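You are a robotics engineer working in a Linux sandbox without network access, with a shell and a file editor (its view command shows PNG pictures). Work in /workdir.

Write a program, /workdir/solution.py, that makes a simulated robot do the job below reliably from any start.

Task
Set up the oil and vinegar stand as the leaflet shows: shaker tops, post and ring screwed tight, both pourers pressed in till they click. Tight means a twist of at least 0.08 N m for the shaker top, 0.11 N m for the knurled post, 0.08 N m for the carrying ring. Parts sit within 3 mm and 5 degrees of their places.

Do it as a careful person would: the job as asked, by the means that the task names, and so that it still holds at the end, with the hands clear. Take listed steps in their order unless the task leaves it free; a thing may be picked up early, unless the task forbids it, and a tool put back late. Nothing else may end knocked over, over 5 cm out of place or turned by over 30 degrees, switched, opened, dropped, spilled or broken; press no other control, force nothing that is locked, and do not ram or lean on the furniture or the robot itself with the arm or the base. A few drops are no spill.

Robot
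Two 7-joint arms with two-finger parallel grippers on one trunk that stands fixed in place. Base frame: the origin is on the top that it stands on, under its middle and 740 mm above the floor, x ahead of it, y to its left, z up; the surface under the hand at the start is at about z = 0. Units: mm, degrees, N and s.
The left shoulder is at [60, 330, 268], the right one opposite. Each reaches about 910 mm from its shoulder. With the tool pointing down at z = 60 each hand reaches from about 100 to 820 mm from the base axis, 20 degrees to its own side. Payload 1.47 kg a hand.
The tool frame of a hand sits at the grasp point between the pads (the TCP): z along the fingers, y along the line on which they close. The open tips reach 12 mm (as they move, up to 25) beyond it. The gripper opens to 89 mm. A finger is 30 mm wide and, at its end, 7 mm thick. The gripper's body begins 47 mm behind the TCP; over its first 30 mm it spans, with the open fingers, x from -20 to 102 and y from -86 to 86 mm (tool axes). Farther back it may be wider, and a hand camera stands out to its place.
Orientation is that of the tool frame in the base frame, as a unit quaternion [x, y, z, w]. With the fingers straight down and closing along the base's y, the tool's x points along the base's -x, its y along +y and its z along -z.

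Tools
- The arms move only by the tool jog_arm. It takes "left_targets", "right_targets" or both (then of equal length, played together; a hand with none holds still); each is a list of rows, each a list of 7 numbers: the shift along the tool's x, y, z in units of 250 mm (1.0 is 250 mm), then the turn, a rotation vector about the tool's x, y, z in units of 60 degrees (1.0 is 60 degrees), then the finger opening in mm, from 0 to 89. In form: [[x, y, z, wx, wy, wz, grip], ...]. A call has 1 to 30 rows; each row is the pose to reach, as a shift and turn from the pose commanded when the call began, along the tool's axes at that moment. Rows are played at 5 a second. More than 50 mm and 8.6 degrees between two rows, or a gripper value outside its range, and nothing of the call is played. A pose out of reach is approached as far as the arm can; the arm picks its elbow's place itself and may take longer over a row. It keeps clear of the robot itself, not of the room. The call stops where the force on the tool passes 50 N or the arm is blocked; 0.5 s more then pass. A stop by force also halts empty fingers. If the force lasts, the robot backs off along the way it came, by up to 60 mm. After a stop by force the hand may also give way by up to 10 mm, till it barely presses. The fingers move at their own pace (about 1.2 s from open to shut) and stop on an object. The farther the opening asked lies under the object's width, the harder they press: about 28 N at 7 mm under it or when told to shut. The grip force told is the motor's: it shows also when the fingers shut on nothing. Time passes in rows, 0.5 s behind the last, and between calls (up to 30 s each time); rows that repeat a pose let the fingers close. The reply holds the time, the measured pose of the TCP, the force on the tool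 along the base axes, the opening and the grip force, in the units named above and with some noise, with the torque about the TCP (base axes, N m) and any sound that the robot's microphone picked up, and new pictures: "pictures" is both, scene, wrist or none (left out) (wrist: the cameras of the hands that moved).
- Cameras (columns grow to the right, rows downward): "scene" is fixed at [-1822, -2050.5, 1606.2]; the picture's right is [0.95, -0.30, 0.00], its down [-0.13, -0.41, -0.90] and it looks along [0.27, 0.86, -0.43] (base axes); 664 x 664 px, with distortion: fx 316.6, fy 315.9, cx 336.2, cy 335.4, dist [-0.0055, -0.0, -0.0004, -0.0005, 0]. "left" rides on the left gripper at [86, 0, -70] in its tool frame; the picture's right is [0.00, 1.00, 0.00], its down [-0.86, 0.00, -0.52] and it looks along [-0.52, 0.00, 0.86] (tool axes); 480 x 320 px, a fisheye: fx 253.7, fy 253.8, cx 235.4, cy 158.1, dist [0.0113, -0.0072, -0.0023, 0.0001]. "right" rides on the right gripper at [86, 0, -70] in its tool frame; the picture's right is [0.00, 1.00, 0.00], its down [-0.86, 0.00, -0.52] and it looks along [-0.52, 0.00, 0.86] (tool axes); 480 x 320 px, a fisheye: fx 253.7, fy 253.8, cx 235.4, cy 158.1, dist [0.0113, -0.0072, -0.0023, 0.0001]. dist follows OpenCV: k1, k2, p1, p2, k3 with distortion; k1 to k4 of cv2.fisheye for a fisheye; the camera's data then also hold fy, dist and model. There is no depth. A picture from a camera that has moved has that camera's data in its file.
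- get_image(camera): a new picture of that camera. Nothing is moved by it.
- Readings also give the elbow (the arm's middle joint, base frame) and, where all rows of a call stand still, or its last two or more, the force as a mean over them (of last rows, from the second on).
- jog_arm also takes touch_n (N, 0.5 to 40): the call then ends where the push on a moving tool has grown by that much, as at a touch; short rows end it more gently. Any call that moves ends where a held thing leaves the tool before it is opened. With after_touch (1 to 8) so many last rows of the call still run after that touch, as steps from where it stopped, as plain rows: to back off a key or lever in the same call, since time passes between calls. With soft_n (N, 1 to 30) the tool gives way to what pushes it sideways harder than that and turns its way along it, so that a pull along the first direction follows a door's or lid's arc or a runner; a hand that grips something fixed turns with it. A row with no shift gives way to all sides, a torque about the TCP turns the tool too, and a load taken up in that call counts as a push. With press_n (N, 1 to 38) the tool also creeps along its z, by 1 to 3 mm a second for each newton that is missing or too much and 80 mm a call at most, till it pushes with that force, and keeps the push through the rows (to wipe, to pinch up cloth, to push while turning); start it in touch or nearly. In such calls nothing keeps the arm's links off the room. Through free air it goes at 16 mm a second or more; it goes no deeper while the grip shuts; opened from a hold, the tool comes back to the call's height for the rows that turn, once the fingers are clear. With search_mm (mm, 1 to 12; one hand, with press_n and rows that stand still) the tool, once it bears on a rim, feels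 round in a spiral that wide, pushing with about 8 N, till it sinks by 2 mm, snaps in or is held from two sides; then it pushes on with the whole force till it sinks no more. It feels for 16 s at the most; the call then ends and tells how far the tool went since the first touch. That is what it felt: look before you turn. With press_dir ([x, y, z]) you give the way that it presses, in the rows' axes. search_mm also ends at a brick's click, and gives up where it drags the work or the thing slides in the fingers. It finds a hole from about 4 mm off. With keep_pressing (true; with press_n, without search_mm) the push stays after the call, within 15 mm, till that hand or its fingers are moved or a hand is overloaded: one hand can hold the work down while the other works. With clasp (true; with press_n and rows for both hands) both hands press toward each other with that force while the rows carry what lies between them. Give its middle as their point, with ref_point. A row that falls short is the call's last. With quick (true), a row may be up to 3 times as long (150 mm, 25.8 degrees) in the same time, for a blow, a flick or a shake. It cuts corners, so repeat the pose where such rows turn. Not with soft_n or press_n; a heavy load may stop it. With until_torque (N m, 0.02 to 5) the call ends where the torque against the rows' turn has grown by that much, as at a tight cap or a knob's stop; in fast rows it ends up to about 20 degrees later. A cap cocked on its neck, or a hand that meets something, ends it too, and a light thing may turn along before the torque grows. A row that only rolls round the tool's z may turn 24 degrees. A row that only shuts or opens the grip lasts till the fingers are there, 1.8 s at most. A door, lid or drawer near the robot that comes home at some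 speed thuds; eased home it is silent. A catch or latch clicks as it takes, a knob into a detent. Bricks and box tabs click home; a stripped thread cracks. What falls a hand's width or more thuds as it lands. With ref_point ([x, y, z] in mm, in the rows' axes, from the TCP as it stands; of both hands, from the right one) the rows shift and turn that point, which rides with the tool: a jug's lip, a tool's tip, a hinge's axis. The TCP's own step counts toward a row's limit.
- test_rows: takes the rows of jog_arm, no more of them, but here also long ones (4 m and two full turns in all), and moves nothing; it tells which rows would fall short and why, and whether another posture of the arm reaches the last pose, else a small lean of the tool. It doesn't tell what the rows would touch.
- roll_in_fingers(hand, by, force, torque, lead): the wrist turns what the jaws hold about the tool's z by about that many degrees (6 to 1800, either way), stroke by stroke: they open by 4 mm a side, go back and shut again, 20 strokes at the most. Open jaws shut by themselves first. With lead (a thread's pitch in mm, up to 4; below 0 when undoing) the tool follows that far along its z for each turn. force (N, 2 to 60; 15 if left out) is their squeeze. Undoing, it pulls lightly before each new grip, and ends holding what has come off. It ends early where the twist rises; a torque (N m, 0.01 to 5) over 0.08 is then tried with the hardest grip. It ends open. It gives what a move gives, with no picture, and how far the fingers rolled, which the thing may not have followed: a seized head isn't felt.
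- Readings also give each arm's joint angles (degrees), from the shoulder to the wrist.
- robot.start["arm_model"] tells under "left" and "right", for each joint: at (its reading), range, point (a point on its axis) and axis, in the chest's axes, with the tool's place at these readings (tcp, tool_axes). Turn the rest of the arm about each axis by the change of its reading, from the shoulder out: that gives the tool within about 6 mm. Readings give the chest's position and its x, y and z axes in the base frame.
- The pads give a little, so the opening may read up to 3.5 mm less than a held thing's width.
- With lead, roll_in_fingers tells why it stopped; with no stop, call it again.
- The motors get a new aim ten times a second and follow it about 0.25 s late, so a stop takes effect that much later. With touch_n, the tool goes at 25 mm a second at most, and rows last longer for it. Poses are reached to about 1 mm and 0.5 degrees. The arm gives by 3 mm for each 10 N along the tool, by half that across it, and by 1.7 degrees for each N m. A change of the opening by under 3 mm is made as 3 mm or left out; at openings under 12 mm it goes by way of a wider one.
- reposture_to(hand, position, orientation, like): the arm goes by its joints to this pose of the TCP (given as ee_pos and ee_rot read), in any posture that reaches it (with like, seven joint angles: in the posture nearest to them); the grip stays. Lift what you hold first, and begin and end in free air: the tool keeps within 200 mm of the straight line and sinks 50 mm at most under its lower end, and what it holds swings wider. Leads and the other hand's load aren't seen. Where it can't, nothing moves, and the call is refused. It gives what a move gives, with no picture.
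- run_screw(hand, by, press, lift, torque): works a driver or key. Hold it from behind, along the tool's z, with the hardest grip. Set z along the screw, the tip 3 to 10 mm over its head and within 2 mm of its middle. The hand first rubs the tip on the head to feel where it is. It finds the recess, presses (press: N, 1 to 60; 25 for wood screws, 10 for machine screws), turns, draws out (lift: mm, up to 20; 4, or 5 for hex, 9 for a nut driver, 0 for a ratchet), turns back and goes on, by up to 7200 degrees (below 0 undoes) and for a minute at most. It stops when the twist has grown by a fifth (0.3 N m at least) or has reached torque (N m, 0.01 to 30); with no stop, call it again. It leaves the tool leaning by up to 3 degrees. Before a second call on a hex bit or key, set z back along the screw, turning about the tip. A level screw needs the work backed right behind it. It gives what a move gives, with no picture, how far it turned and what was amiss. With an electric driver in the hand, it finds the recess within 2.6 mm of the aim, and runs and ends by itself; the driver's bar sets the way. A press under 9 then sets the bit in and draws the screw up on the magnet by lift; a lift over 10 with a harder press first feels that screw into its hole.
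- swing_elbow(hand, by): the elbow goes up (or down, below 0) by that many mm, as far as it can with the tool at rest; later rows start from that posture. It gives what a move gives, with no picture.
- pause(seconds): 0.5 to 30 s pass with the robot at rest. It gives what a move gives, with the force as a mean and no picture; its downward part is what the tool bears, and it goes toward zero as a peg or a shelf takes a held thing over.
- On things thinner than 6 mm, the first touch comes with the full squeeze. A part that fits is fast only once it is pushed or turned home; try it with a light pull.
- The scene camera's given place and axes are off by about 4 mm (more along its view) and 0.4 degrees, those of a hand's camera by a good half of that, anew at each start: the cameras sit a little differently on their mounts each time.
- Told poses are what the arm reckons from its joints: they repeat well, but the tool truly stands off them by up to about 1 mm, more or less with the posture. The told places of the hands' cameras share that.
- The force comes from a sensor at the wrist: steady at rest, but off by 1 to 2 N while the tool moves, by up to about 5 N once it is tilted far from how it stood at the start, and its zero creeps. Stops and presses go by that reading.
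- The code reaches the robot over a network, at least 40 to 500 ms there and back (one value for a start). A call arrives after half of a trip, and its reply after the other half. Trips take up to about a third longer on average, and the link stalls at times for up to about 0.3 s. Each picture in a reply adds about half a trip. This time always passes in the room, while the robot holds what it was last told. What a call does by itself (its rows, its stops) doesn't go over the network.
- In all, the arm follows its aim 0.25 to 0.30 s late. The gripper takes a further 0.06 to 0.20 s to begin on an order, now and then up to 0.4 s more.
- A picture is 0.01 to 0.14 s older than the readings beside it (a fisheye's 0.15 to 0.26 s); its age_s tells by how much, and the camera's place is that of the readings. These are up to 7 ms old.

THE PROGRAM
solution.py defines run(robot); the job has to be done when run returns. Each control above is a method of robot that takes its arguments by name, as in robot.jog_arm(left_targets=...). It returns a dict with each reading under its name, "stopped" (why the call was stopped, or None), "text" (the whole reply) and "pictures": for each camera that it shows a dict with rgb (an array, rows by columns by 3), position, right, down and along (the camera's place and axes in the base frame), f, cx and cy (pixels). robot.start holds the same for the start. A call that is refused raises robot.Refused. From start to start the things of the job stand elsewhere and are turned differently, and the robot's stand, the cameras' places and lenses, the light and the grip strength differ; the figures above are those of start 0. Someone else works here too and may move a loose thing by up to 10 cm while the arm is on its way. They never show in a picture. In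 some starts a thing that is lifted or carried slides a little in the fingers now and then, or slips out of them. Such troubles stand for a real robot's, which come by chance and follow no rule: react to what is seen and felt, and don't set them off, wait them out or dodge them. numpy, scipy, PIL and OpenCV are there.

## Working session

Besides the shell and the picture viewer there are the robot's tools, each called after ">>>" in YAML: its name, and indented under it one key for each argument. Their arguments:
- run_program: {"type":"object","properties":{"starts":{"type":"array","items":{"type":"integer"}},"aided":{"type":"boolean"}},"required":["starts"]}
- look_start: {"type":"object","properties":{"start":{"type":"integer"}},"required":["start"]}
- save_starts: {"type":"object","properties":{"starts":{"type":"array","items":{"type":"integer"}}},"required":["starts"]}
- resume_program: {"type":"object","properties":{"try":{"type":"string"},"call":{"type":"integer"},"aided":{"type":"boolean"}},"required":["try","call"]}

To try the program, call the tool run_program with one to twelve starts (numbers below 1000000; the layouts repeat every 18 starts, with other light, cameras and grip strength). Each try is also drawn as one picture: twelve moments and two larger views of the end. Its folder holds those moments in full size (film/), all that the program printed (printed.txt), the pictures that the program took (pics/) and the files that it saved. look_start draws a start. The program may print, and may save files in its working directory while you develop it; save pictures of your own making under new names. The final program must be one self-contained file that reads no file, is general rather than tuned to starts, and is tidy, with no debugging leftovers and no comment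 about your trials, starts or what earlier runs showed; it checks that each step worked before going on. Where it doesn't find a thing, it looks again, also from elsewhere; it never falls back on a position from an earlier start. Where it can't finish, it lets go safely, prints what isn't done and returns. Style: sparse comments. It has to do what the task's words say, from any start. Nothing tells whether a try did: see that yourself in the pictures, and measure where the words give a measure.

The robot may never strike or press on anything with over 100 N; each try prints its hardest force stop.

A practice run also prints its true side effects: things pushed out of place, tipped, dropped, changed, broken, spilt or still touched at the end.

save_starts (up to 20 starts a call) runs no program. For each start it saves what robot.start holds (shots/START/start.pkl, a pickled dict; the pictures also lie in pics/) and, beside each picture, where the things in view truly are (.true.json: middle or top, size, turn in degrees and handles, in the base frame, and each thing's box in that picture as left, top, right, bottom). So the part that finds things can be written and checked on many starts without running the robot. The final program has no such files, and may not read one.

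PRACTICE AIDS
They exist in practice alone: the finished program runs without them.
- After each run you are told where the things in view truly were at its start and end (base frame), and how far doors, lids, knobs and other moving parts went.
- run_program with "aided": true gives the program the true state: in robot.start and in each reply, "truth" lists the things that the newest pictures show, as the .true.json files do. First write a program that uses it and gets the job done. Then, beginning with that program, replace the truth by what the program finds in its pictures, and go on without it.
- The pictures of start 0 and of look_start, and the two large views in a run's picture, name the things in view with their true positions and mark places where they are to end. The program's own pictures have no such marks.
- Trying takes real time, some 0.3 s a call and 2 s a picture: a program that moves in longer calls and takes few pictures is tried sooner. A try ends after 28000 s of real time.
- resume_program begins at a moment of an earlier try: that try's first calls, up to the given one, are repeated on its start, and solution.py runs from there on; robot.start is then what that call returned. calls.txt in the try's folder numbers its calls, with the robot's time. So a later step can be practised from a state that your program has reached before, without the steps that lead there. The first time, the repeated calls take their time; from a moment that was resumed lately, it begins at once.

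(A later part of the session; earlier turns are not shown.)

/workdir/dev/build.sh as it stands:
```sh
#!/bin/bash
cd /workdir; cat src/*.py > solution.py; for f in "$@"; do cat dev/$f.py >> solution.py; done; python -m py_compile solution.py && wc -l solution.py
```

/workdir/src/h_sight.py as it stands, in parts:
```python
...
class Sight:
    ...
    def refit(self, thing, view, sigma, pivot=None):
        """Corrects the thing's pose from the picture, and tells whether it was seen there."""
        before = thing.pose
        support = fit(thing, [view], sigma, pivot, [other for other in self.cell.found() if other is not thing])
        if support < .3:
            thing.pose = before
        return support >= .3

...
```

```bash
cd /workdir && cat src/f_cell.py
```

```text
# ---------------------------------------------------------------- getting about

HOVER, RISE, WALL, APART = 60, 25, 490, 128
Plan = namedtuple('Plan', 'cost arm pose joints opening hold')


class Cell:
    """The arms, what stands round them, and the ways between."""

    def __init__(self, robot):
        self.readings = dict(robot.start)
        self.arms = [Arm(robot, side, self.readings) for side in HANDS]
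        feet = [drum(r, 0, z, PLAIN, *arm.base[:2]) for arm in self.arms for r, z in ((67, 18), (52, 215))]
        self.trunk = Thing('trunk', MAST + feet, at())
        self.things = []
        self.floor = self.doubt = 0
        self.wall = np.array([0, 0, 0, 1e3])

    def found(self):
        return [thing for thing in self.things if thing.pose is not None]

    def other(self, arm):
        return self.arms[arm is self.arms[0]]

    def gaps(self, arm, q, opening, load=None, other=None):
        """The free space round the arm, and round what it holds, for each row of joint angles."""
        centres, radii = arm.balls(q, opening, load)
        d = np.minimum(centres @ self.wall[:3] + self.wall[3], centres[..., 2] - self.floor)
        d += 8 * ((radii < 4) & (d > 4))
        for thing in [self.trunk, *self.found()]:
            if thing is not arm.load:
                d = np.minimum(d, thing.distance(centres))
        theirs = self.other(arm).links((self.other(arm).joints if other is None else other)[None])
        axis = np.vstack([theirs[1][0], self.other(arm).points[1], apply(theirs[0], UP * [[0], [-90], [-170]])[0]])
        d = np.minimum(d, cdist(centres.reshape(-1, 3), axis).min(1).reshape(d.shape) - APART)
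        return (d - radii * np.where(radii > 15, 1.12, 1)).min(1)

    def set_wall(self, plinth):
        """Takes the wall to run behind the stand, and gives each arm a rest as far out of the way as the wall allows."""
        inward = -plinth[:3, 1]
        self.wall = np.r_[inward, WALL - inward @ plinth[:3, 3]]
        q = np.array([[q1, *fold] for q1 in range(-90, 31, 10) for fold in (FOLDED[1:], (-14, 0, 88, 0, 106, 0))], float)
        for arm in self.arms:
            merit = np.minimum(length(arm.forward(q)[0][:, :2, 3] - plinth[:2, 3]), 520) - np.abs(q[:, 0]) + 2 * q[:, 1]
            arm.parked = q[np.argmax(merit + 20 * np.minimum(self.gaps(arm, q, OPEN, other=FOLDED), 35))]

    def route(self, arm, goal):
        """Joint waypoints to the goal, from a roadmap whose edges are checked only when a shortest way uses them."""
        ends, load = np.array([arm.joints, goal]), arm.load_balls()
        poses = arm.forward(ends)[0]
        tight = self.gaps(arm, ends, arm.width, load) - 1
        shifts = [at(z=z) @ poses @ at(z=-back) for z, back in ((40, 0), (90, 0), (150, 0), (240, 0), (0, 70), (90, 70))]
        near, ok = arm.solve(np.array(shifts), np.tile(ends, (len(shifts), 1)))
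        near = near[ok]

        def clear(q):
            away = np.abs(q[:, None] - ends).max(-1)
            ok = self.gaps(arm, q, arm.width, load) >= np.minimum((tight + margin / 35 * away).min(1), margin)
            return ok & (arm.spill_angle(q) < arm.spill_angle(ends).max() + 20)

        def free(a, b):
            q = np.linspace(a, b, int(np.abs(b - a).max() / 1.5) + 2)
            return clear(q[1::7]).all() and clear(q).all()

        for spread, margin in ((12, 22), (30, 22), (20, 14), (50, 14), (20, 7), (50, 7)):
            mixed = ends[0] + RNG.uniform(-.3, 1.3, (120, 1)).clip(0, 1) * (ends[1] - ends[0])
            mixed += spread * RNG.normal([0, -.5, 0, -.3, 0, 0, 0], [1, 1, 0, 1, 1, 1, 1], (120, 7))
            extra = np.vstack([near, arm.levelled(mixed[arm.allows(mixed)])])
            nodes = np.vstack([ends, extra[clear(extra)]])
            hands = arm.forward(nodes)[0][:, :3, 3]
            cost = cdist(nodes, nodes, 'chebyshev') + cdist(hands, hands) / 5 + 20
            checked = set()
            for _ in range(400):
                total, after = dijkstra(cost, indices=1, return_predecessors=True)
                if np.isinf(total[0]):
                    break
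                path = [0]
                while path[-1] != 1:
                    path.append(after[path[-1]])
                for i, j in zip(path, path[1:]):
                    if (i, j) not in checked and not free(nodes[i], nodes[j]):
                        cost[i, j] = cost[j, i] = 0
                        break
                    checked.add((i, j))
                else:
                    return nodes[path]
        raise Trouble(f'no free way for the {arm.side} arm')

    def travel(self, arm, goal):
        path = self.route(arm, goal)
        for a, b in zip(path, path[1:]):
            for parts in range(1, 9):
                q = np.linspace(a, b, 2 * parts + 1)
                hands = arm.forward(q)[0][:, :3, 3]
                if length(hands[1::2] - (hands[:-1:2] + hands[2::2]) / 2).max() < 35 and np.abs(q[2] - q[0]).max() < 150:
                    break
            for stop in q[2::2] if np.abs(b - a).max() > .5 else ():
                arm.repose(stop)

    def take_turn(self, arm, goal):
        """Brings the arm to the goal, once the other one is out of the way."""
        other = self.other(arm)
        if other.load is None and np.abs(other.joints - other.parked).max() > 5:
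            self.travel(other, other.parked)
        self.travel(arm, goal)

    def rate(self, arm, poses, starts, opening):
        """Joint angles at the starts, and the cost of the straight ways from there to the poses."""
        q, ok = arm.solve(poses)
        begin = q.copy()
        begin[ok], reached = arm.solve(starts[ok], q[ok])
        ok[ok] = reached & (np.abs(begin - q)[ok].max(1) < 40)
        cost = np.full(len(q), np.inf)
        if ok.any():
            gaps = [self.gaps(arm, (q + k * (begin - q))[ok], opening, other=self.other(arm).parked) for k in (0, .3, .6, 1)]
            gap = np.minimum(np.min(gaps, 0), gaps[-1] - 4)
            slack = np.minimum(q[ok] - arm.limits[:, 0], arm.limits[:, 1] - q[ok]).min(1).clip(0, q[ok, 3] - 20)
            cost[ok] = np.where(gap > 1, 60 / np.maximum(gap, 1), np.inf) + 20 / (slack + 2)
        return begin, cost + np.abs(begin - arm.joints).max(1) / 80 + self.doubt * RNG.random(len(q))

    def pick_options(self, arm, part, hold):
        """For each pitch, the best way to take the part, with the finger tips kept off the table."""
        slides = [0] if hold is part.holds[0] else [0, -10, 10]
        pitch, slide, roll = (a.reshape(-1, len(part.rolls)) for a in np.meshgrid(hold.pitches, slides, part.rolls))
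        tip = tip_reach(hold.width)
        poses = part.pose @ hold.spot @ pointing_down(roll, pitch)
        poses = poses @ at(x=slide + hold.shift * np.sin(np.radians(pitch)), z=hold.depth - tip)
        corners = np.array([[x, y * (hold.width / 2 + 7), tip] for x in (-15, 15) for y in (-1, 1)])
        back = (1.5 - apply(poses, corners)[..., 2].min(-1)).clip(0) / np.maximum(-poses[..., 2, 2], .1)
        poses, ok = poses @ at(z=-back), (back < hold.depth - 2.2) & (poses[..., 2, 2] < .1)
        best = {}
        for spare, extra in ((26, 0), (11, 4)):
            q, cost = np.zeros(ok.shape + (7,)), np.full(ok.shape, np.inf)
            q[ok], cost[ok] = self.rate(arm, poses[ok], poses[ok] @ at(z=-HOVER), hold.width + spare)
            cost += extra + np.abs(slide) / 3 + angle_between(poses[..., :3, 2], -UP) / 8
            for i, j in enumerate(cost.argmin(1)):
                if cost[i, j] < (best[i].cost if i in best else np.inf):
                    best[i] = Plan(cost[i, j], arm, poses[i, j], q[i, j], hold.width + spare, hold)
        return list(best.values())

    def plan_place(self, arm, part, seats, held, hold):
        """The best of the seats for a part that the tool holds at the pose held, in the part's frame."""
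        poses, opening = seats @ held, hold.width + 10
        q, cost = self.rate(arm, poses, at(z=part.overlap + RISE) @ poses, opening)
        ok = np.isfinite(cost)
        cost[ok] += self.rate(arm, poses[ok], poses[ok] @ at(z=-HOVER), opening)[1]
        cost += isinstance(part, Ring) * 8 * (np.abs(seats[:, :3, 0] @ seats[0, :3, 0]) < .99)
        i = cost.argmin()
        return Plan(cost[i] / 2, arm, poses[i], q[i], opening, hold)

    def plan_pick(self, part, seats, holds):
        """The cheapest grasp that also serves to put the part on one of the seats."""
        plans = [pick._replace(cost=pick.cost + self.plan_place(arm, part, seats, inv(part.pose) @ pick.pose, hold).cost)
                 for arm in self.arms for hold in holds for pick in self.pick_options(arm, part, hold)]
        return min((plan for plan in plans if plan.cost < 70), key=lambda plan: plan.cost, default=None)

    def free_spots(self, part, near):
        """Poses of the part at rest on the table, well away from all else, the nearest first."""
        spots = RNG.uniform([150, -450, 0], [650, 450, 0], (600, 3))
        others = [thing for thing in [self.trunk, *self.found()] if thing is not part]
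        room = np.min([thing.distance(spots + [0, 0, 15], 200) for thing in others], 0)
        to_wall = spots @ self.wall[:3] + self.wall[3]
        spots = spots[(room > 45 + part.high[2] / 2) & (to_wall > 300) & (to_wall < 780)]
        for spot in spots[np.argsort(length(spots - near) + 200 * RNG.random(len(spots)))][:30]:
            rest = rot_z(RNG.uniform(0, 360)) @ part.rests[RNG.integers(len(part.rests))]
            yield at(*spot - apply(rest, [[0, 0, part.high[2] / 2]])[0] * [1, 1, 0]) @ rest

    def plan_detour(self, part, seats):
        """A grasp and a place on the table from which the part is easier to fit."""
        start, fallback = part.pose, None
        for spot in self.free_spots(part, part.middle):
            stops = spot @ rot_z(part.rolls - part.rolls[0])
            plan = self.plan_pick(part, stops, part.holds)
            if plan:
                part.pose = spot
                onward = self.plan_pick(part, seats, part.holds[:1])
                part.pose = start
                if onward and onward.cost < 35:
                    return plan, stops
                if not fallback or spot[2, 2] > fallback[1][0, 2, 2]:
                    fallback = plan, stops
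        if not fallback:
            raise Trouble(f'no way to take hold of the {part.name}')
        return fallback

    def plan_strokes(self, grip, opening):
        """The arm with the widest free range of rolls about a grip from above; these rolls, and their joints."""
        plans = []
        for arm in self.arms:
            rolls = np.arange(0, 360, 6.)
            poses = grip @ rot_z(rolls)
            q, cost = self.rate(arm, poses, poses @ at(z=-HOVER), opening)
            free = cost < 25
            joined = free & np.roll(free, 1) & (np.abs(q - np.roll(q, 1, 0)).max(1) < 20)
            for first in np.nonzero(free & ~joined)[0]:
                n = np.argmin(np.roll(joined, -first - 1)) + 1
                busy = np.abs(arm.joints - arm.parked).max() > 5
                plans.append((n * (2 if busy else 1), arm, rolls[first] + 6 * np.arange(n), np.roll(q, -first, 0)[:n]))
        if not plans:
            raise Trouble('no room to turn the hand')
        return max(plans, key=lambda plan: plan[0])[1:]
```

```bash
cd /workdir && cat src/j_job.py; for f in dev/aid.py dev/aid_detect.py dev/truthpose.py dev/survey.py dev/load.py dev/log.sh dev/show.py; do echo "#### $f"; cat $f; done
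```

```text
# ---------------------------------------------------------------- the job

TIGHT = .2


class Job:
    def __init__(self, robot):
        self.cell = Cell(robot)
        self.sight = Sight(self.cell)
        plinth = self.plinth = Thing('plinth', PLINTH)
        shakers, bottles = [Shaker('salt shaker'), Shaker('pepper shaker')], [Bottle('oil bottle'), Bottle('vinegar bottle')]
        post = Post('knurled post')
        self.steps = [*((shaker, plinth, at(*xy, 20)) for shaker, xy in zip(shakers, SQUARE_SEATS)),
                      *((Top('shaker top'), shaker, at(z=48)) for shaker in shakers),
                      (post, plinth, at(*STUD, 20)), (Ring('carrying ring'), post, at(z=130)),
                      *((bottle, plinth, at(*xy, 20)) for bottle, xy in zip(bottles, ROUND_SEATS)),
                      *((Pourer('pourer'), bottle, at(z=100)) for bottle in bottles)]
        self.cell.things = [plinth, Thing('leaflet', LEAFLET), Thing('block', BLOCK), *(step[0] for step in self.steps)]
        self.lost_at = np.array([350., 0, 0]), 300

    def lose(self, thing):
        self.lost_at = thing.middle, 90
        thing.host = thing.local = None
        return Trouble(f'the {thing.name} is not where it was')

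    def seats(self, part, host, seat):
        pose = host.pose @ seat
        pose[:3, :3] = self.plinth.pose[:3, :3] if not isinstance(part, Shaker) else pose[:3, :3]
        return pose @ rot_z(part.spins)

    def check_stand(self, view, host):
        if not self.sight.refit(self.plinth, view, [3, 3, .4, 0, 0, 2]):
            raise self.lose(self.plinth)
        if host is not self.plinth and not self.sight.refit(host, view, [.7, .7, 0, 0, 0, 1.5]):
            raise Trouble(f'the {host.name} is not seen in its place')

    def pick(self, part, plan):
        cell, arm, hold = self.cell, plan.arm, plan.hold
        held, before = inv(part.pose) @ plan.pose, part.middle
        arm.set_grip(plan.opening)
        cell.take_turn(arm, plan.joints)
        spin = 0 if part.pose[2, 2] > .9 and not isinstance(part, Shaker) else 6
        if not self.sight.refit(part, self.sight.look(arm), [4, 4, 0, 0, 0, spin]):
            raise self.lose(part)
        pose = part.pose @ held
        if length(part.middle - before) > 12 or np.isinf(cell.rate(arm, pose[None], pose[None] @ at(z=-HOVER), plan.opening)[1][0]):
            return
        arm.straight(pose @ at(z=-HOVER + 15))
        if arm.straight(pose, step=5, touch_n=7)['stopped']:
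            raise self.lose(part)
        arm.set_grip(0)
        if abs(arm.width - hold.width) > 3.5:
            raise self.lose(part)
        arm.load, arm.hold = part, hold
        part.ride_on(arm)
        part.local = inv(held)
        arm.follow(at(z=np.array([.5, 1, 2, 3, 5, 10, RISE])) @ arm.aim)

    def bring_over(self, arm, seats):
        """Brings the part in the hand over one of the seats. Returns that seat and a picture from there."""
        part = arm.load
        plan = self.cell.plan_place(arm, part, seats, inv(part.local), arm.hold)
        if np.isinf(plan.cost):
            raise Trouble(f'the {part.name} cannot be put down with this grasp')
        seat = plan.pose @ part.local
        self.cell.take_turn(arm, plan.joints)
        view = self.sight.look(arm)
        self.sight.refit(part, view, [1.5, .3, 1.5, .5, 3, 1], arm.pose @ at(z=tip_reach(arm.width) - arm.hold.depth))
        return seat, view

    def lower(self, arm, seat, entry):
        """Lowers the part onto the seat, slowly from the height entry on. Returns how far above the seat it stopped."""
        target = seat @ inv(arm.load.local)
        arm.straight(at(z=entry + 16) @ target)
        arm.straight(at(z=entry + 5) @ target, step=4)
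        lag = (arm.aim - arm.pose)[:3, 3] * [1, 1, 0]
        if not arm.straight(at(*lag - 5 * UP) @ target, step=1.5, touch_n=5)['stopped']:
            raise Trouble(f'the {arm.load.name} met no seat')
        return arm.pose[2, 3] - target[2, 3]

    def let_go(self, arm, host, pose):
        part, arm.load = arm.load, None
        part.host = host
        part.pose = pose
        arm.set_grip(arm.hold.width + 10)
        arm.straight(arm.aim @ at(z=-HOVER))

    def put(self, arm, host, seat):
        part, start = arm.load, self.plinth.pose
        seats = self.seats(part, host, seat)
        chosen, view = self.bring_over(arm, seats)
        self.check_stand(view, host)
        chosen = self.seats(part, host, seat)[length((seats - chosen).reshape(-1, 16)).argmin()] @ at(z=part.travel)
        height = self.lower(arm, chosen, part.overlap)
        if height > 2.3:
            arm.jog(arm.aim[None], hold=2, press_n=9, search_mm=4, press_dir=(-arm.aim[2, :3]).tolist())
            if (part.pose - chosen)[2, 3] > 2.3:
                raise Trouble(f'the {part.name} does not go in')
        if isinstance(part, Pourer):
            self.press(arm)
            chosen = chosen @ at(z=-part.travel)
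        part.placed = True
        self.let_go(arm, host, chosen)
        self.check_seated(arm, part)

    def press(self, arm):
        start = arm.aim
        for depth in np.arange(1.2, 20, 1.2):
            if 'snap' in arm.heard:
                return
            if arm.read('wrist_force')[2] > 41:
                break
            arm.straight(at(z=-depth) @ start)
        raise Trouble('the pourer does not click')

    def check_seated(self, arm, part):
        view, meant = self.sight.look(arm), part.local
        self.check_stand(view, self.plinth)
        seen = self.sight.refit(part, view, [.7, .7, 2, 1, 1, 2], part.pose)
        off, part.local = inv(meant) @ part.local, meant
        if not seen or length(off[:3, 3]) > 2.8 or angle_between(off[:3, 2], UP) > 4:
            raise self.lose(part)

    def screw(self, part):
        cell, hold, ring = self.cell, part.twist, isinstance(part, Ring)
        opening = 56 if ring else hold.width + 12
        from_above = hold.spot @ pointing_down(0) @ at(z=hold.depth - tip_reach(hold.width))
        arm, rolls, joints = cell.plan_strokes(part.pose @ from_above, opening)
        first = np.argmax(rolls % 180 == 0) if ring else 0
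        arm.set_grip(opening)
        cell.take_turn(arm, joints[first])
        view = self.sight.look(arm)
        self.check_stand(view, self.plinth)
        if not self.sight.refit(part, view, [.7, .7, 0, 0, 0, 3 * ring]):
            raise self.lose(part)
        grip, roll, total = part.pose @ from_above, rolls[first], 360 * part.turns
        arm.straight(grip @ rot_z(roll) @ at(z=-30))
        if arm.straight(grip @ rot_z(roll), step=5, touch_n=7)['stopped']:
            raise Trouble(f'the hand met something at the {part.name}')
        if ring and not part.turned:
            grip, roll = self.square_up(arm, part, grip, roll, rolls)
        while True:
            zero, idle = arm.read('wrist_force'), arm.read('wrist_torque')[2]
            arm.set_grip(0)
            if abs(arm.width - hold.width) > 3.5:
                raise self.lose(part)
            grip = at(*.1 * (arm.read('wrist_force') - zero) * [1, 1, 0]) @ grip
            span = rolls[-1] - roll
            fast = np.clip(total - 60 - part.turned, 0, span)
            angles = np.r_[np.linspace(0, fast, int(fast / 22) + 2), np.linspace(fast, span, int((span - fast) / 4) + 2)]
            angles = np.unique(angles)[1:]
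            sunk = (np.minimum(part.turned + angles, total) - min(part.turned, total)) * part.travel / total
            reply = arm.follow(grip @ rot_z(roll + angles) @ at(z=sunk), until_torque=TIGHT)
            tight = reply['stopped'] or arm.read('wrist_torque')[2] - idle > .8 * TIGHT
            done = (turn_of(inv(grip @ rot_z(roll)) @ arm.pose)[2] + 10) % 360 - 10
            sunk = np.interp(done, angles, sunk)
            part.turned += done
            part.local = part.local @ rot_z(-done) @ at(z=-sunk)
            grip = grip @ at(z=sunk)
            arm.set_grip(opening)
            if tight or part.turned > total + 400:
                break
            end, roll = roll + done, (rolls[0] + (roll + done - rolls[0]) % 180 if ring else rolls[0])
            arm.follow(grip @ rot_z(np.linspace(end, roll, int((end - roll) / 22) + 2)[1:]))
        arm.straight(arm.aim @ at(z=-HOVER))
        print('screwed', part.name, part.turned, tight)
        if not tight or part.turned < total - 100:
            raise Trouble(f'the {part.name} is not tight')
        self.check_seated(arm, part)

    def square_up(self, arm, ring, grip, roll, rolls):
        """The ring ends as it stood when the thread took it, so it is lifted off and put back in line with the stand."""
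        skew = (turn_of(inv(self.plinth.pose) @ ring.pose)[2] + 90) % 180 - 92
        turn = min((a for a in (skew, skew - 180, skew + 180) if rolls[0] <= roll + a < rolls[-1]), key=abs, default=0)
        if abs(turn) < 2:
            return grip, roll
        arm.set_grip(0)
        arm.straight(arm.aim @ at(z=-5), step=.35)
        arm.straight(arm.aim @ rot_z(turn))
        arm.straight(arm.aim @ at(z=8), step=1, touch_n=4)
        ring.local = ring.local @ rot_z(-turn)
        return grip, roll + turn

    def advance(self, part, host, seat):
        """Does the next thing that the part needs, and tells whether it is done."""
        cell = self.cell
        self.sight.search(*self.lost_at)
        if isinstance(part.host, Arm):
            arm = part.host
            if arm.hold is part.holds[0] and self.stops is None:
                arm.heard = ''
                self.put(arm, host, seat)
                return not part.turns
            stop, _ = self.bring_over(arm, self.stops)
            self.lower(arm, stop, 0)
            self.let_go(arm, None, stop)
        elif part.host is None and part.placed and length((inv(host.pose @ seat) @ part.pose)[:3, 3]) < 3 + part.travel:
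            part.ride_on(host)
            return not part.turns
        elif part.host is None:
            seats = self.seats(part, host, seat)
            plan, self.stops = cell.plan_pick(part, seats, part.holds[:1]), None
            if not plan:
                plan, self.stops = cell.plan_detour(part, seats)
            self.pick(part, plan)
        else:
            self.screw(part)
            return True
        return False

    def recover(self):
        for arm in self.cell.arms:
            arm.call('pause', seconds=1)
            if arm.load and abs(arm.width - arm.hold.width) > 4:
                self.lose(arm.load)
                arm.load = None
            if arm.load is None and arm.read('finger_force') > 5:
                arm.set_grip(arm.width + 12)
            if self.cell.gaps(arm, arm.joints[None], arm.width, arm.load_balls())[0] < 15 or arm.pose[2, 3] < 150:
                arm.straight(at(z=RISE) @ arm.aim if arm.load else arm.aim @ at(z=-40))

    def fold_arms(self):
        for arm in self.cell.arms:
            arm.straight(at(z=max(0, 340 - arm.aim[2, 3])) @ arm.aim, step=40)
        self.cell.floor = 265
        for arm in self.cell.arms:
            self.cell.travel(arm, FOLDED)
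            self.sight.look(arm)

    def run(self):
        self.fold_arms()
        for part, host, seat in self.steps:
            self.cell.doubt = 0
            for _ in range(16):
                try:
                    if self.advance(part, host, seat):
                        break
                except Trouble as trouble:
                    print(trouble)
                    self.cell.doubt += 2
                    self.recover()
            else:
                print('giving up at', part.name)
                break
        for arm in self.cell.arms:
            self.cell.travel(arm, arm.parked)


def run(robot):
    Job(robot).run()
#### dev/aid.py


# ======== dev aid
import pickle, time, traceback
np.set_printoptions(precision=1, suppress=True, linewidth=250)
import builtins
LOG = open('log.txt', 'w')
def print(*a, **k):
    builtins.print(*a, file=LOG, flush=True)
    if not str(a[0]).startswith((' ', 'VIEW', 'screwed')): builtins.print(NV[0], *[str(x)[-700:] for x in a])
FITS = []; TRUTH = []; NV = [0]; T0 = time.process_time()
_call = Arm.call
def call(self, tool, **o):
    try: r = _call(self, tool, **o)
    except Trouble: print('  REFUSED', tool, np.round(self.joints), np.round(o.get('like', [])), np.round(o.get('position', []))); raise
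    extra = {k: v for k, v in r.items() if not k.startswith(('left_', 'right_', 'chest', 'stopped', 'left joints', 'right joints')) and k not in ('text', 'pictures', 'truth', 'clock')}
    if tool != 'pause':
        rows = o.get(self.side + '_targets', [])
        print(f"  {r['clock']:.0f} {self.side[0]} {tool[:3]}{len(rows) or ''}", {k: v for k, v in o.items() if k in ('touch_n', 'until_torque', 'search_mm')} or '', self.pose[:3, 3], 'q', np.round(self.joints).astype(int), 'w', self.width, 'F', self.read('wrist_force'), 'Tz %.2f' % self.read('wrist_torque')[2], (r['stopped'] or '').replace('stopped in ', '')[:75], extra or '')
    return r
Arm.call = call
def look(self, arm):
    arm.call('pause', seconds=.5)
    r = arm.robot.get_image(camera=arm.side); p = r['pictures'][arm.side]
    TRUTH[:] = r.get('truth') or []
    v = self.take_in(arm, p); v.truth = list(TRUTH); NV[0] += 1; v.n = NV[0]
    import sys
    why = sys._getframe(1).f_code.co_name
    print('VIEW', v.n, why, arm.side, 'cpu %.0f' % (time.process_time() - T0))
    pickle.dump(dict(picture={**p, 'rgb': cv2.imencode('.png', p['rgb'])[1]}, pose=v.pose, tcp=arm.pose, side=arm.side, why=why, truth=v.truth, width=arm.width,
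                     blockers=[(b.name, b.solids, b.pose) for b in v.blockers], things=[(t.name, t.pose, getattr(t.host, 'name', getattr(t.host, 'side', None))) for t in self.cell.things]), open(f'v{v.n:03d}.pkl', 'wb'))
    return v
Sight.look = look
_fit = fit
def fit(thing, views, sigma, pivot=None, others=()):
    if thing.name != 'fingers' and not QUIET[0]:
        FITS.append(dict(view=views[-1].n, name=thing.name, before=thing.pose, sigma=sigma, pivot=pivot, others=[(o.name, o.pose) for o in others], held=isinstance(thing.host, Arm))); pickle.dump(FITS, open('fits.pkl', 'wb'))
    before = thing.pose; u = _fit(thing, views, sigma, pivot, others); d = thing.pose @ inv(before)
    if thing.name == 'fingers': print('    cal', round(u, 2), thing.pose[:3, 3]); return u
    if not QUIET[0]:
        ts = [t for t in getattr(views[-1], 'truth', []) if thing.name in t['name']]; msg = ''
        if ts:
            t = min(ts, key=lambda t: length(t['centre'] - thing.middle)); msg = f"truth {t['centre']} {t['yaw']} {t['tilt']} err {thing.middle - t['centre']}"
        print('    fit', thing.name, round(u, 2), 'moved', thing.pose[:3, 3] - before[:3, 3], turn_of(d), msg)
    return u
QUIET = [False]
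_run = run
def run(robot):
    try: _run(robot)
    except Exception: print(traceback.format_exc())
    print('cpu', time.process_time() - T0)
#### dev/aid_detect.py


def detect(self, views):
    v = views[-1]
    for t in v.truth:
        if length(t['centre'] - v.eye) > (900 if 'leaflet' in t['name'] else 560): continue
        pose = None
        for th in self.cell.things:
            if th.name in t['name'] and th.local is None and not any(o.name == th.name and length(o.middle - t['centre']) < 12 for o in self.cell.found()):
                th.pose = true_pose(t); print('  found', th.name, t['centre'], t['tilt'])
                if th.name == 'plinth' and not self.cell.wall[:3].any(): self.cell.set_wall(th.pose)
Sight.detect = detect
#### dev/truthpose.py
def true_pose(t):
    c, name = np.array(t['centre'], float), t['name']
    if 'leaflet' in name: return at(c[0], c[1], 0) @ rot_z(t['yaw']) @ LEAFLET_LEAN
    if t['tilt'] < 3 or not any(k in name for k in ('ring', 'pourer', 'bottle', 'shaker', 'post')):
        return at(c[0], c[1], t['foot_top_z'][0]) @ rot_z(t['yaw'])
    if 'ring' in name: return at(*c) @ rot_z(t['yaw'] - 90) @ rot_y(t['tilt']) @ rot_z(90) @ at(z=-28.3)
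    return at(*c) @ rot_z(t['yaw'] + 180) @ rot_y(t['tilt']) @ at(z=-t['size'][2] / 2)
#### dev/survey.py

def run(robot):
    job = Job(robot); job.fold_arms(); cell, sight = job.cell, job.sight
    sight.search(*job.lost_at)
    need = np.exp(-(length(SPOTS - [300, 0, 0]) / 300) ** 2 / 2)
    while NV[0] < 11:
        arm, joints = sight.best_view(need)
        try: cell.take_turn(arm, joints)
        except Trouble as t: print(t); continue
        v = sight.look(arm); need *= 1 - .8 * quality(v, SPOTS, [*v.blockers, *cell.found()])
#### dev/load.py
import glob, pickle, json, time, sys, os
for _f in sorted(glob.glob('/workdir/src/*.py')): exec(compile(open(_f).read(), _f, 'exec'))
np.set_printoptions(precision=2, suppress=True, linewidth=200)
def overlay(view, things, others=(), s=4, crop=None, gamma=.7, pad=14, rot=True):
    im = (255 * (np.clip(np.exp(view.image / 130) - 30, 0, 255) / 255) ** gamma).astype(np.uint8)[..., ::-1]
    im = cv2.resize(im, None, fx=s, fy=s, interpolation=cv2.INTER_CUBIC); allp = []
    for t in things:
        P = view.visible_edges(t, [o for o in others if o is not t])
        if not len(P): continue
        uv, n, c = view.across_edges(t.pose, P, 3); off, st = nearest_edge(c); allp.append(uv)
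        for p, o, k in zip(uv, off, st):
            cv2.circle(im, tuple(np.rint((p + .5) * s - .5).astype(int).tolist()), 1, (0, 255, 0) if abs(o) < 1 and k > 7 else (0, 0, 255), -1)
    if crop and allp:
        uv = np.vstack(allp); c = (uv.min(0) + uv.max(0)) / 2; h = max((uv.max(0) - uv.min(0)) / 2) + pad
        M = np.array([[crop / (2 * h * s), 0, -(c[0] - h) * crop / (2 * h)], [0, crop / (2 * h * s), -(c[1] - h) * crop / (2 * h)]])
        im = cv2.warpAffine(im, M, (crop, crop))
    elif crop: im = cv2.resize(im, (crop, crop))
    return np.ascontiguousarray(im[::-1, ::-1]) if rot else im
def sheet(ims, cols, name='/tmp/m.png', labels=None):
    h = max(i.shape[0] for i in ims); w = max(i.shape[1] for i in ims)
    W = np.zeros((h * ((len(ims) + cols - 1) // cols), w * cols, 3), np.uint8)
    for k, i in enumerate(ims):
        W[k // cols * h:k // cols * h + i.shape[0], k % cols * w:k % cols * w + i.shape[1]] = i
        if labels: cv2.putText(W, labels[k], (k % cols * w + 3, k // cols * h + 14), 0, .45, (0, 255, 255), 1)
    cv2.imwrite(name, W)
def load_view(f):
    d = pickle.load(open(f, 'rb')); p = dict(d['picture']); p['rgb'] = cv2.imdecode(p['rgb'], 1)
    v = View(p, d['pose'], [Thing(n, s, P) for n, s, P in d['blockers']]); v.d = d; v.truth = d['truth']; return v
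def make(name):
    for k, c in (('shaker top', Top), ('shaker', Shaker), ('bottle', Bottle), ('post', Post), ('ring', Ring), ('pourer', Pourer)):
        if k in name: return c(name)
    for k, c in (('plinth', PLINTH), ('block', BLOCK), ('leaflet', LEAFLET)):
        if k in name: return Thing(name, c)
def believed(v):
    out = []
    for n, P, h in v.d['things']:
        if P is not None: t = make(n); t.pose = P; out.append(t)
    return out
def views(run, ns=None):
    fs = sorted(glob.glob(f'/workdir/runs/{run}*/v???.pkl'))
    return [load_view(f) for f in fs if ns is None or int(f[-7:-4]) in ns]
#### dev/log.sh
#!/bin/bash
# short form of a try's log: log.sh RUN [from-pattern] [lines]
f=$(ls -d /workdir/runs/$1*)/log.txt
sed -e 's/ q \[[^]]*\]//' -e 's/ ([a-z]* hand)//' -e 's/the force on the tool changed.*/TOUCH/' -e 's/the torque grew.*/TORQUE/' -e 's/it sank and bears again, or is held from two sides; the */SANK /' -e 's/  */ /g' $f | awk -v p="$2" 'p=="" || index($0,p){on=1} on' | head -${3:-80} | cut -c1-190
#### dev/show.py
exec(open('/workdir/dev/load.py').read())
run, ns = sys.argv[1], [int(a) for a in sys.argv[2].split(',')]
key = sys.argv[3] if len(sys.argv) > 3 else ''
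vs = views(run, ns); ims = []
for v in vs:
    th = believed(v); sel = [t for t in th if key and key in t.name]
    ims.append(overlay(v, sel, th, s=3, crop=400, rot=False) if len(sys.argv) > 4 else cv2.resize(overlay(v, sel, th, s=3, rot=False), (720, 480), interpolation=cv2.INTER_AREA))
sheet(ims, 4 if len(sys.argv) > 4 else 2, labels=[f"{n} {v.d['why']}" for n, v in zip(sorted(ns), vs)])
```

View /workdir/start0/pics/000_left.png

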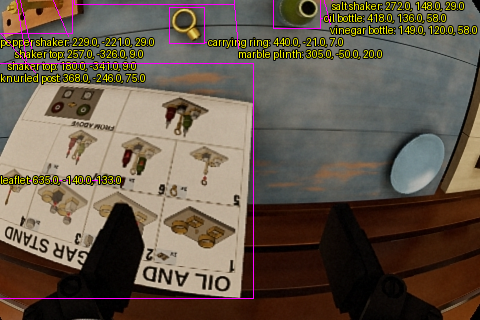

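```bash
cd /workdir && ls runs runs/024* | head -80; cat shots/0/pics/*left*.true.json 2>/dev/null | head -50; ls shots/0 shots/0/pics; cat dev/world.py dev/feas.py dev/replay.py
```

```text
runs:
002_start7
003_start3
004_start3
005_start3
006_start3
007_start3
008_start3
009_start3
010_start3
011_start3
012_start3
013_start3
014_start3
015_start3
016_start3
017_start3
019_start3
020_start3
021_start3
022_start3
023_start3
024_start0
024_start1
024_start2
024_start3
025_start3
026_start2
027_start3

runs/024_start0:
calls.txt
film
film.png
fits.pkl
pics
printed.txt
solution.py
v001.pkl
v002.pkl
v003.pkl
v004.pkl
v005.pkl
v006.pkl
v007.pkl
v008.pkl
v009.pkl
v010.pkl
v011.pkl
v012.pkl
v013.pkl
v014.pkl
v015.pkl
v016.pkl
v017.pkl
v018.pkl
v019.pkl
v020.pkl
v021.pkl
v022.pkl
v023.pkl
v024.pkl
v025.pkl
v026.pkl
v027.pkl
v028.pkl
v029.pkl
v030.pkl
v031.pkl
v032.pkl
v033.pkl
v034.pkl
v035.pkl
v036.pkl
v037.pkl
v038.pkl
v039.pkl
v040.pkl
v041.pkl
v042.pkl
{"time_s": 0.0, "things": [{"name": "salt shaker", "centre": [272.0, 148.0, 29.0], "size": [34.0, 34.0, 57.0], "yaw": -31.0, "tilt": 0, "foot_top_z": [0.0, 57.0], "box": [278, -98, 328, -56]}, {"name": "pepper shaker", "centre": [229.0, -221.0, 29.0], "size": [34.0, 34.0, 57.0], "yaw": 173.0, "tilt": 0, "foot_top_z": [0.0, 57.0], "box": [35, -98, 101, -43]}, {"name": "oil bottle", "centre": [418.0, 136.0, 58.0], "size": [46.0, 46.0, 116.0], "yaw": -130.0, "tilt": 0, "foot_top_z": [0.0, 116.0], "box": [273, -10, 320, 28]}, {"name": "vinegar bottle", "centre": [149.0, 120.0, 58.0], "size": [46.0, 46.0, 116.0], "yaw": -165.0, "tilt": 0, "foot_top_z": [0.0, 116.0], "box": [264, -128, 292, -120]}, {"name": "shaker top", "centre": [257.0, -326.0, 9.0], "size": [33.0, 33.0, 17.0], "yaw": 134.0, "tilt": 0, "foot_top_z": [0.0, 17.0],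 "box": [15, -54, 47, -21]}, {"name": "shaker top", "centre": [180.0, -341.0, 9.0], "size": [33.0, 33.0, 17.0], "yaw": -79.0, "tilt": 0, "foot_top_z": [0.0, 17.0], "box": [8, -84, 45, -49]}, {"name": "knurled post", "centre": [368.0, -246.0, 75.0], "size": [20.0, 20.0, 140.0], "yaw": -91.0, "tilt": 0, "foot_top_z": [5.0, 145.0], "box": [-2, -24, 72, 33]}, {"name": "carrying ring", "centre": [440.0, -21.0, 7.0], "size": [43.0, 18.0, 57.0], "yaw": -56.0, "tilt": 98, "foot_top_z": [-6.0, 20.0], "box": [169, 7, 204, 43]}, {"name": "pourer", "centre": [125.0, -161.0, 11.0], "size": [22.0, 22.0, 62.0], "yaw": 48.0, "tilt": 90, "foot_top_z": [0.0, 22.0]}, {"name": "leaflet", "centre": [635.0, -140.0, 133.0], "size": [420.0, 193.0, 265.0], "yaw": -100.0, "tilt": 0, "foot_top_z": [0.0, 265.0], "box": [-25, 63, 253, 298]}, {"name": "marble plinth", "centre": [305.0, -50.0, 20.0], "size": [200.0, 140.0, 40.0], "yaw": -90.0, "tilt": 0, "foot_top_z": [0.0, 40.0], "box": [74, -100, 234, 4]}]}shots/0:
pics
start.pkl

shots/0/pics:
000_left.json
000_left.png
000_left.true.json
000_right.json
000_right.png
000_right.true.json
000_scene.json
000_scene.png
000_scene.true.json
exec(open('/workdir/dev/load.py').read()); exec(open('/workdir/dev/cam.py').read())
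exec(open('/workdir/dev/truthpose.py').read())
def layout(s):
    out = []
    for t in truth(s % 18) + truth(s % 18 + 18):
        if not any(o['name'] == t['name'] and length(np.subtract(o['centre'], t['centre'])) < 10 for o in out): out.append(t)
    return out
def make(name):
    for k, c in (('shaker top', Top), ('shaker', Shaker), ('bottle', Bottle), ('post', Post), ('ring', Ring), ('pourer', Pourer)):
        if k in name: return c(name)
    for k, c in (('plinth', PLINTH), ('block', BLOCK), ('leaflet', LEAFLET)):
        if k in name: return Thing(name, c)
def cell_for(s):
    st = pickle.load(open(f'/workdir/shots/{s}/start.pkl', 'rb'))
    c = Cell(type('R', (), dict(start=st, Refused=Exception)))
    for t in layout(s):
        th = make(t['name'])
        if th: th.pose = true_pose(t); c.things.append(th)
    return c
exec(open('/workdir/dev/world.py').read())
for s in map(int, sys.argv[1:]):
    c = cell_for(s); N = lambda k: [t for t in c.things if k in t.name]
    pl = N('plinth')[0]; P = pl.pose
    def setq(a, q): c.readings[a.side + '_joint angles'] = list(q); T = a.forward(np.array([q]))[0][0]; c.readings[a.side + '_ee_pos'] = T[:3, 3]; c.readings[a.side + '_ee_rot'] = Rotation.from_matrix(T[:3, :3]).as_quat()
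    c.set_wall(P)
    for a in c.arms: setq(a, a.parked)
    tops, pours = N('shaker top'), N('pourer')
    steps = [(N('salt'), at(*SQUARE_SEATS[0], 20)), (N('pepper'), at(*SQUARE_SEATS[1], 20)), (tops[:1], at(*SQUARE_SEATS[0], 68)), (tops[1:], at(*SQUARE_SEATS[1], 68)),
             (N('post'), at(*STUD, 20)), (N('ring'), at(*STUD, 150)), (N('oil'), at(*ROUND_SEATS[0], 20)), (N('vinegar'), at(*ROUND_SEATS[1], 20)),
             (pours[:1], at(*ROUND_SEATS[0], 120)), (pours[1:], at(*ROUND_SEATS[1], 120))]
    line = f'{s} {[a.parked[:2].astype(int).tolist() for a in c.arms]}'
    for parts, seat in steps:
        if not parts: line += ' | -'; continue
        part = parts[0]; seat = P @ seat; t0 = time.time()
        seats = seat @ rot_z(part.spins); msg = ''
        for leg in range(3):
            plan, goal = c.plan_pick(part, seats, part.holds[:1]), seats; a = c.arms[0]
            try:
                if plan is None: plan, goal = c.plan_detour(part, seats); msg += f' {part.name} DETOUR hold {[h is plan.hold for h in part.holds].index(True)}'
                a = plan.arm; o = c.other(a); setq(o, o.parked); c.readings[a.side + '_width'] = plan.opening; held = inv(part.pose) @ plan.pose
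                msg += f' {a.side[0]}{plan.cost:.0f}'
                c.route(a, plan.joints); setq(a, a.solve(at(z=25) @ plan.pose, plan.joints)[0][0]); a.load = part; part.host = a; part.local = inv(held); c.readings[a.side + '_width'] = plan.hold.width
                pp = c.plan_place(a, part, goal, held, plan.hold); c.route(a, pp.joints)
                a.load = part.host = None; part.pose = pp.pose @ inv(held); setq(a, a.solve(pp.pose @ at(z=-60), pp.joints)[0][0])
            except Trouble as e: msg += f' {part.name} FAIL {e}'; a.load = part.host = None; setq(a, a.parked); break
            if goal is seats: break
        part.pose = seat
        if part.turns:
            h = part.twist; r = c.plan_strokes(seat @ h.spot @ pointing_down(0) @ at(z=h.depth - tip_reach(h.width)), 56 if isinstance(part, Ring) else h.width + 12)
            msg += f'/{r[1][-1] - r[1][0]:.0f}'
        line += ' |' + msg
    print(line, flush=True)
exec(open('/workdir/dev/load.py').read())
import collections
def cases(runs):
    for r in runs:
        for d in sorted(glob.glob(f'/workdir/runs/{r}*')):
            if not os.path.exists(d + '/fits.pkl'): continue
            cache = {}
            for k, f in enumerate(pickle.load(open(d + '/fits.pkl', 'rb'))):
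                if f['view'] not in cache: cache = {f['view']: load_view(f"{d}/v{f['view']:03d}.pkl")}
                v = cache[f['view']]; th = make(f['name']); th.pose = f['before']; oth = []
                for n, P in f['others']: o = make(n); o.pose = P; oth.append(o)
                ts = [t for t in v.truth if th.name in t['name']]
                if ts: yield d[-11:], f, v, th, oth, min(ts, key=lambda t: length(t['centre'] - th.middle))
if __name__ == '__main__':
    if os.environ.get('PATCH'): exec(open(os.environ['PATCH']).read())
    S = collections.defaultdict(list); rng = np.random.default_rng(1); t0 = time.time(); seen = collections.Counter()
    for d, f, v, th, oth, t in cases(sys.argv[1:]):
        key = th.name.split()[-1] + ' ' + ('held' if f['held'] else v.d['why'][:5])
        seen[d, key] += 1
        if length(t['centre'] - th.middle) > 8 or seen[d, key] > 4: continue
        u = fit(th, [v], f['sigma'], f['pivot'], oth); e = th.middle - t['centre']
        a = rng.uniform(0, 6.3); th.pose = at(*(rng.uniform(25, 70) * np.array([np.cos(a), np.sin(a), 0]))) @ f['before']
        w = fit(th, [v], f['sigma'], None, oth) if not f['held'] else 0
        S[key].append([u, length(e[:2]), w])
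    for k in sorted(S):
        a = np.array(S[k]); print(f'{k:16s} n {len(a):2d} support min {a[:,0].min():.2f} mean {a[:,0].mean():.2f}  err mean {a[:,1].mean():.2f} max {a[:,1].max():.1f}  absent mean {a[:,2].mean():.2f} max {a[:,2].max():.2f}')
    a = np.vstack(list(S.values())); print('all', a.mean(0), time.time() - t0)
```

```bash
cd /workdir && sed -i 's/if support < .3:/if support < .47:/; s/return support >= .3/return support >= .47/' src/h_sight.py && dev/build.sh aid truthpose aid_detect survey
```

```text
1251 solution.py
```

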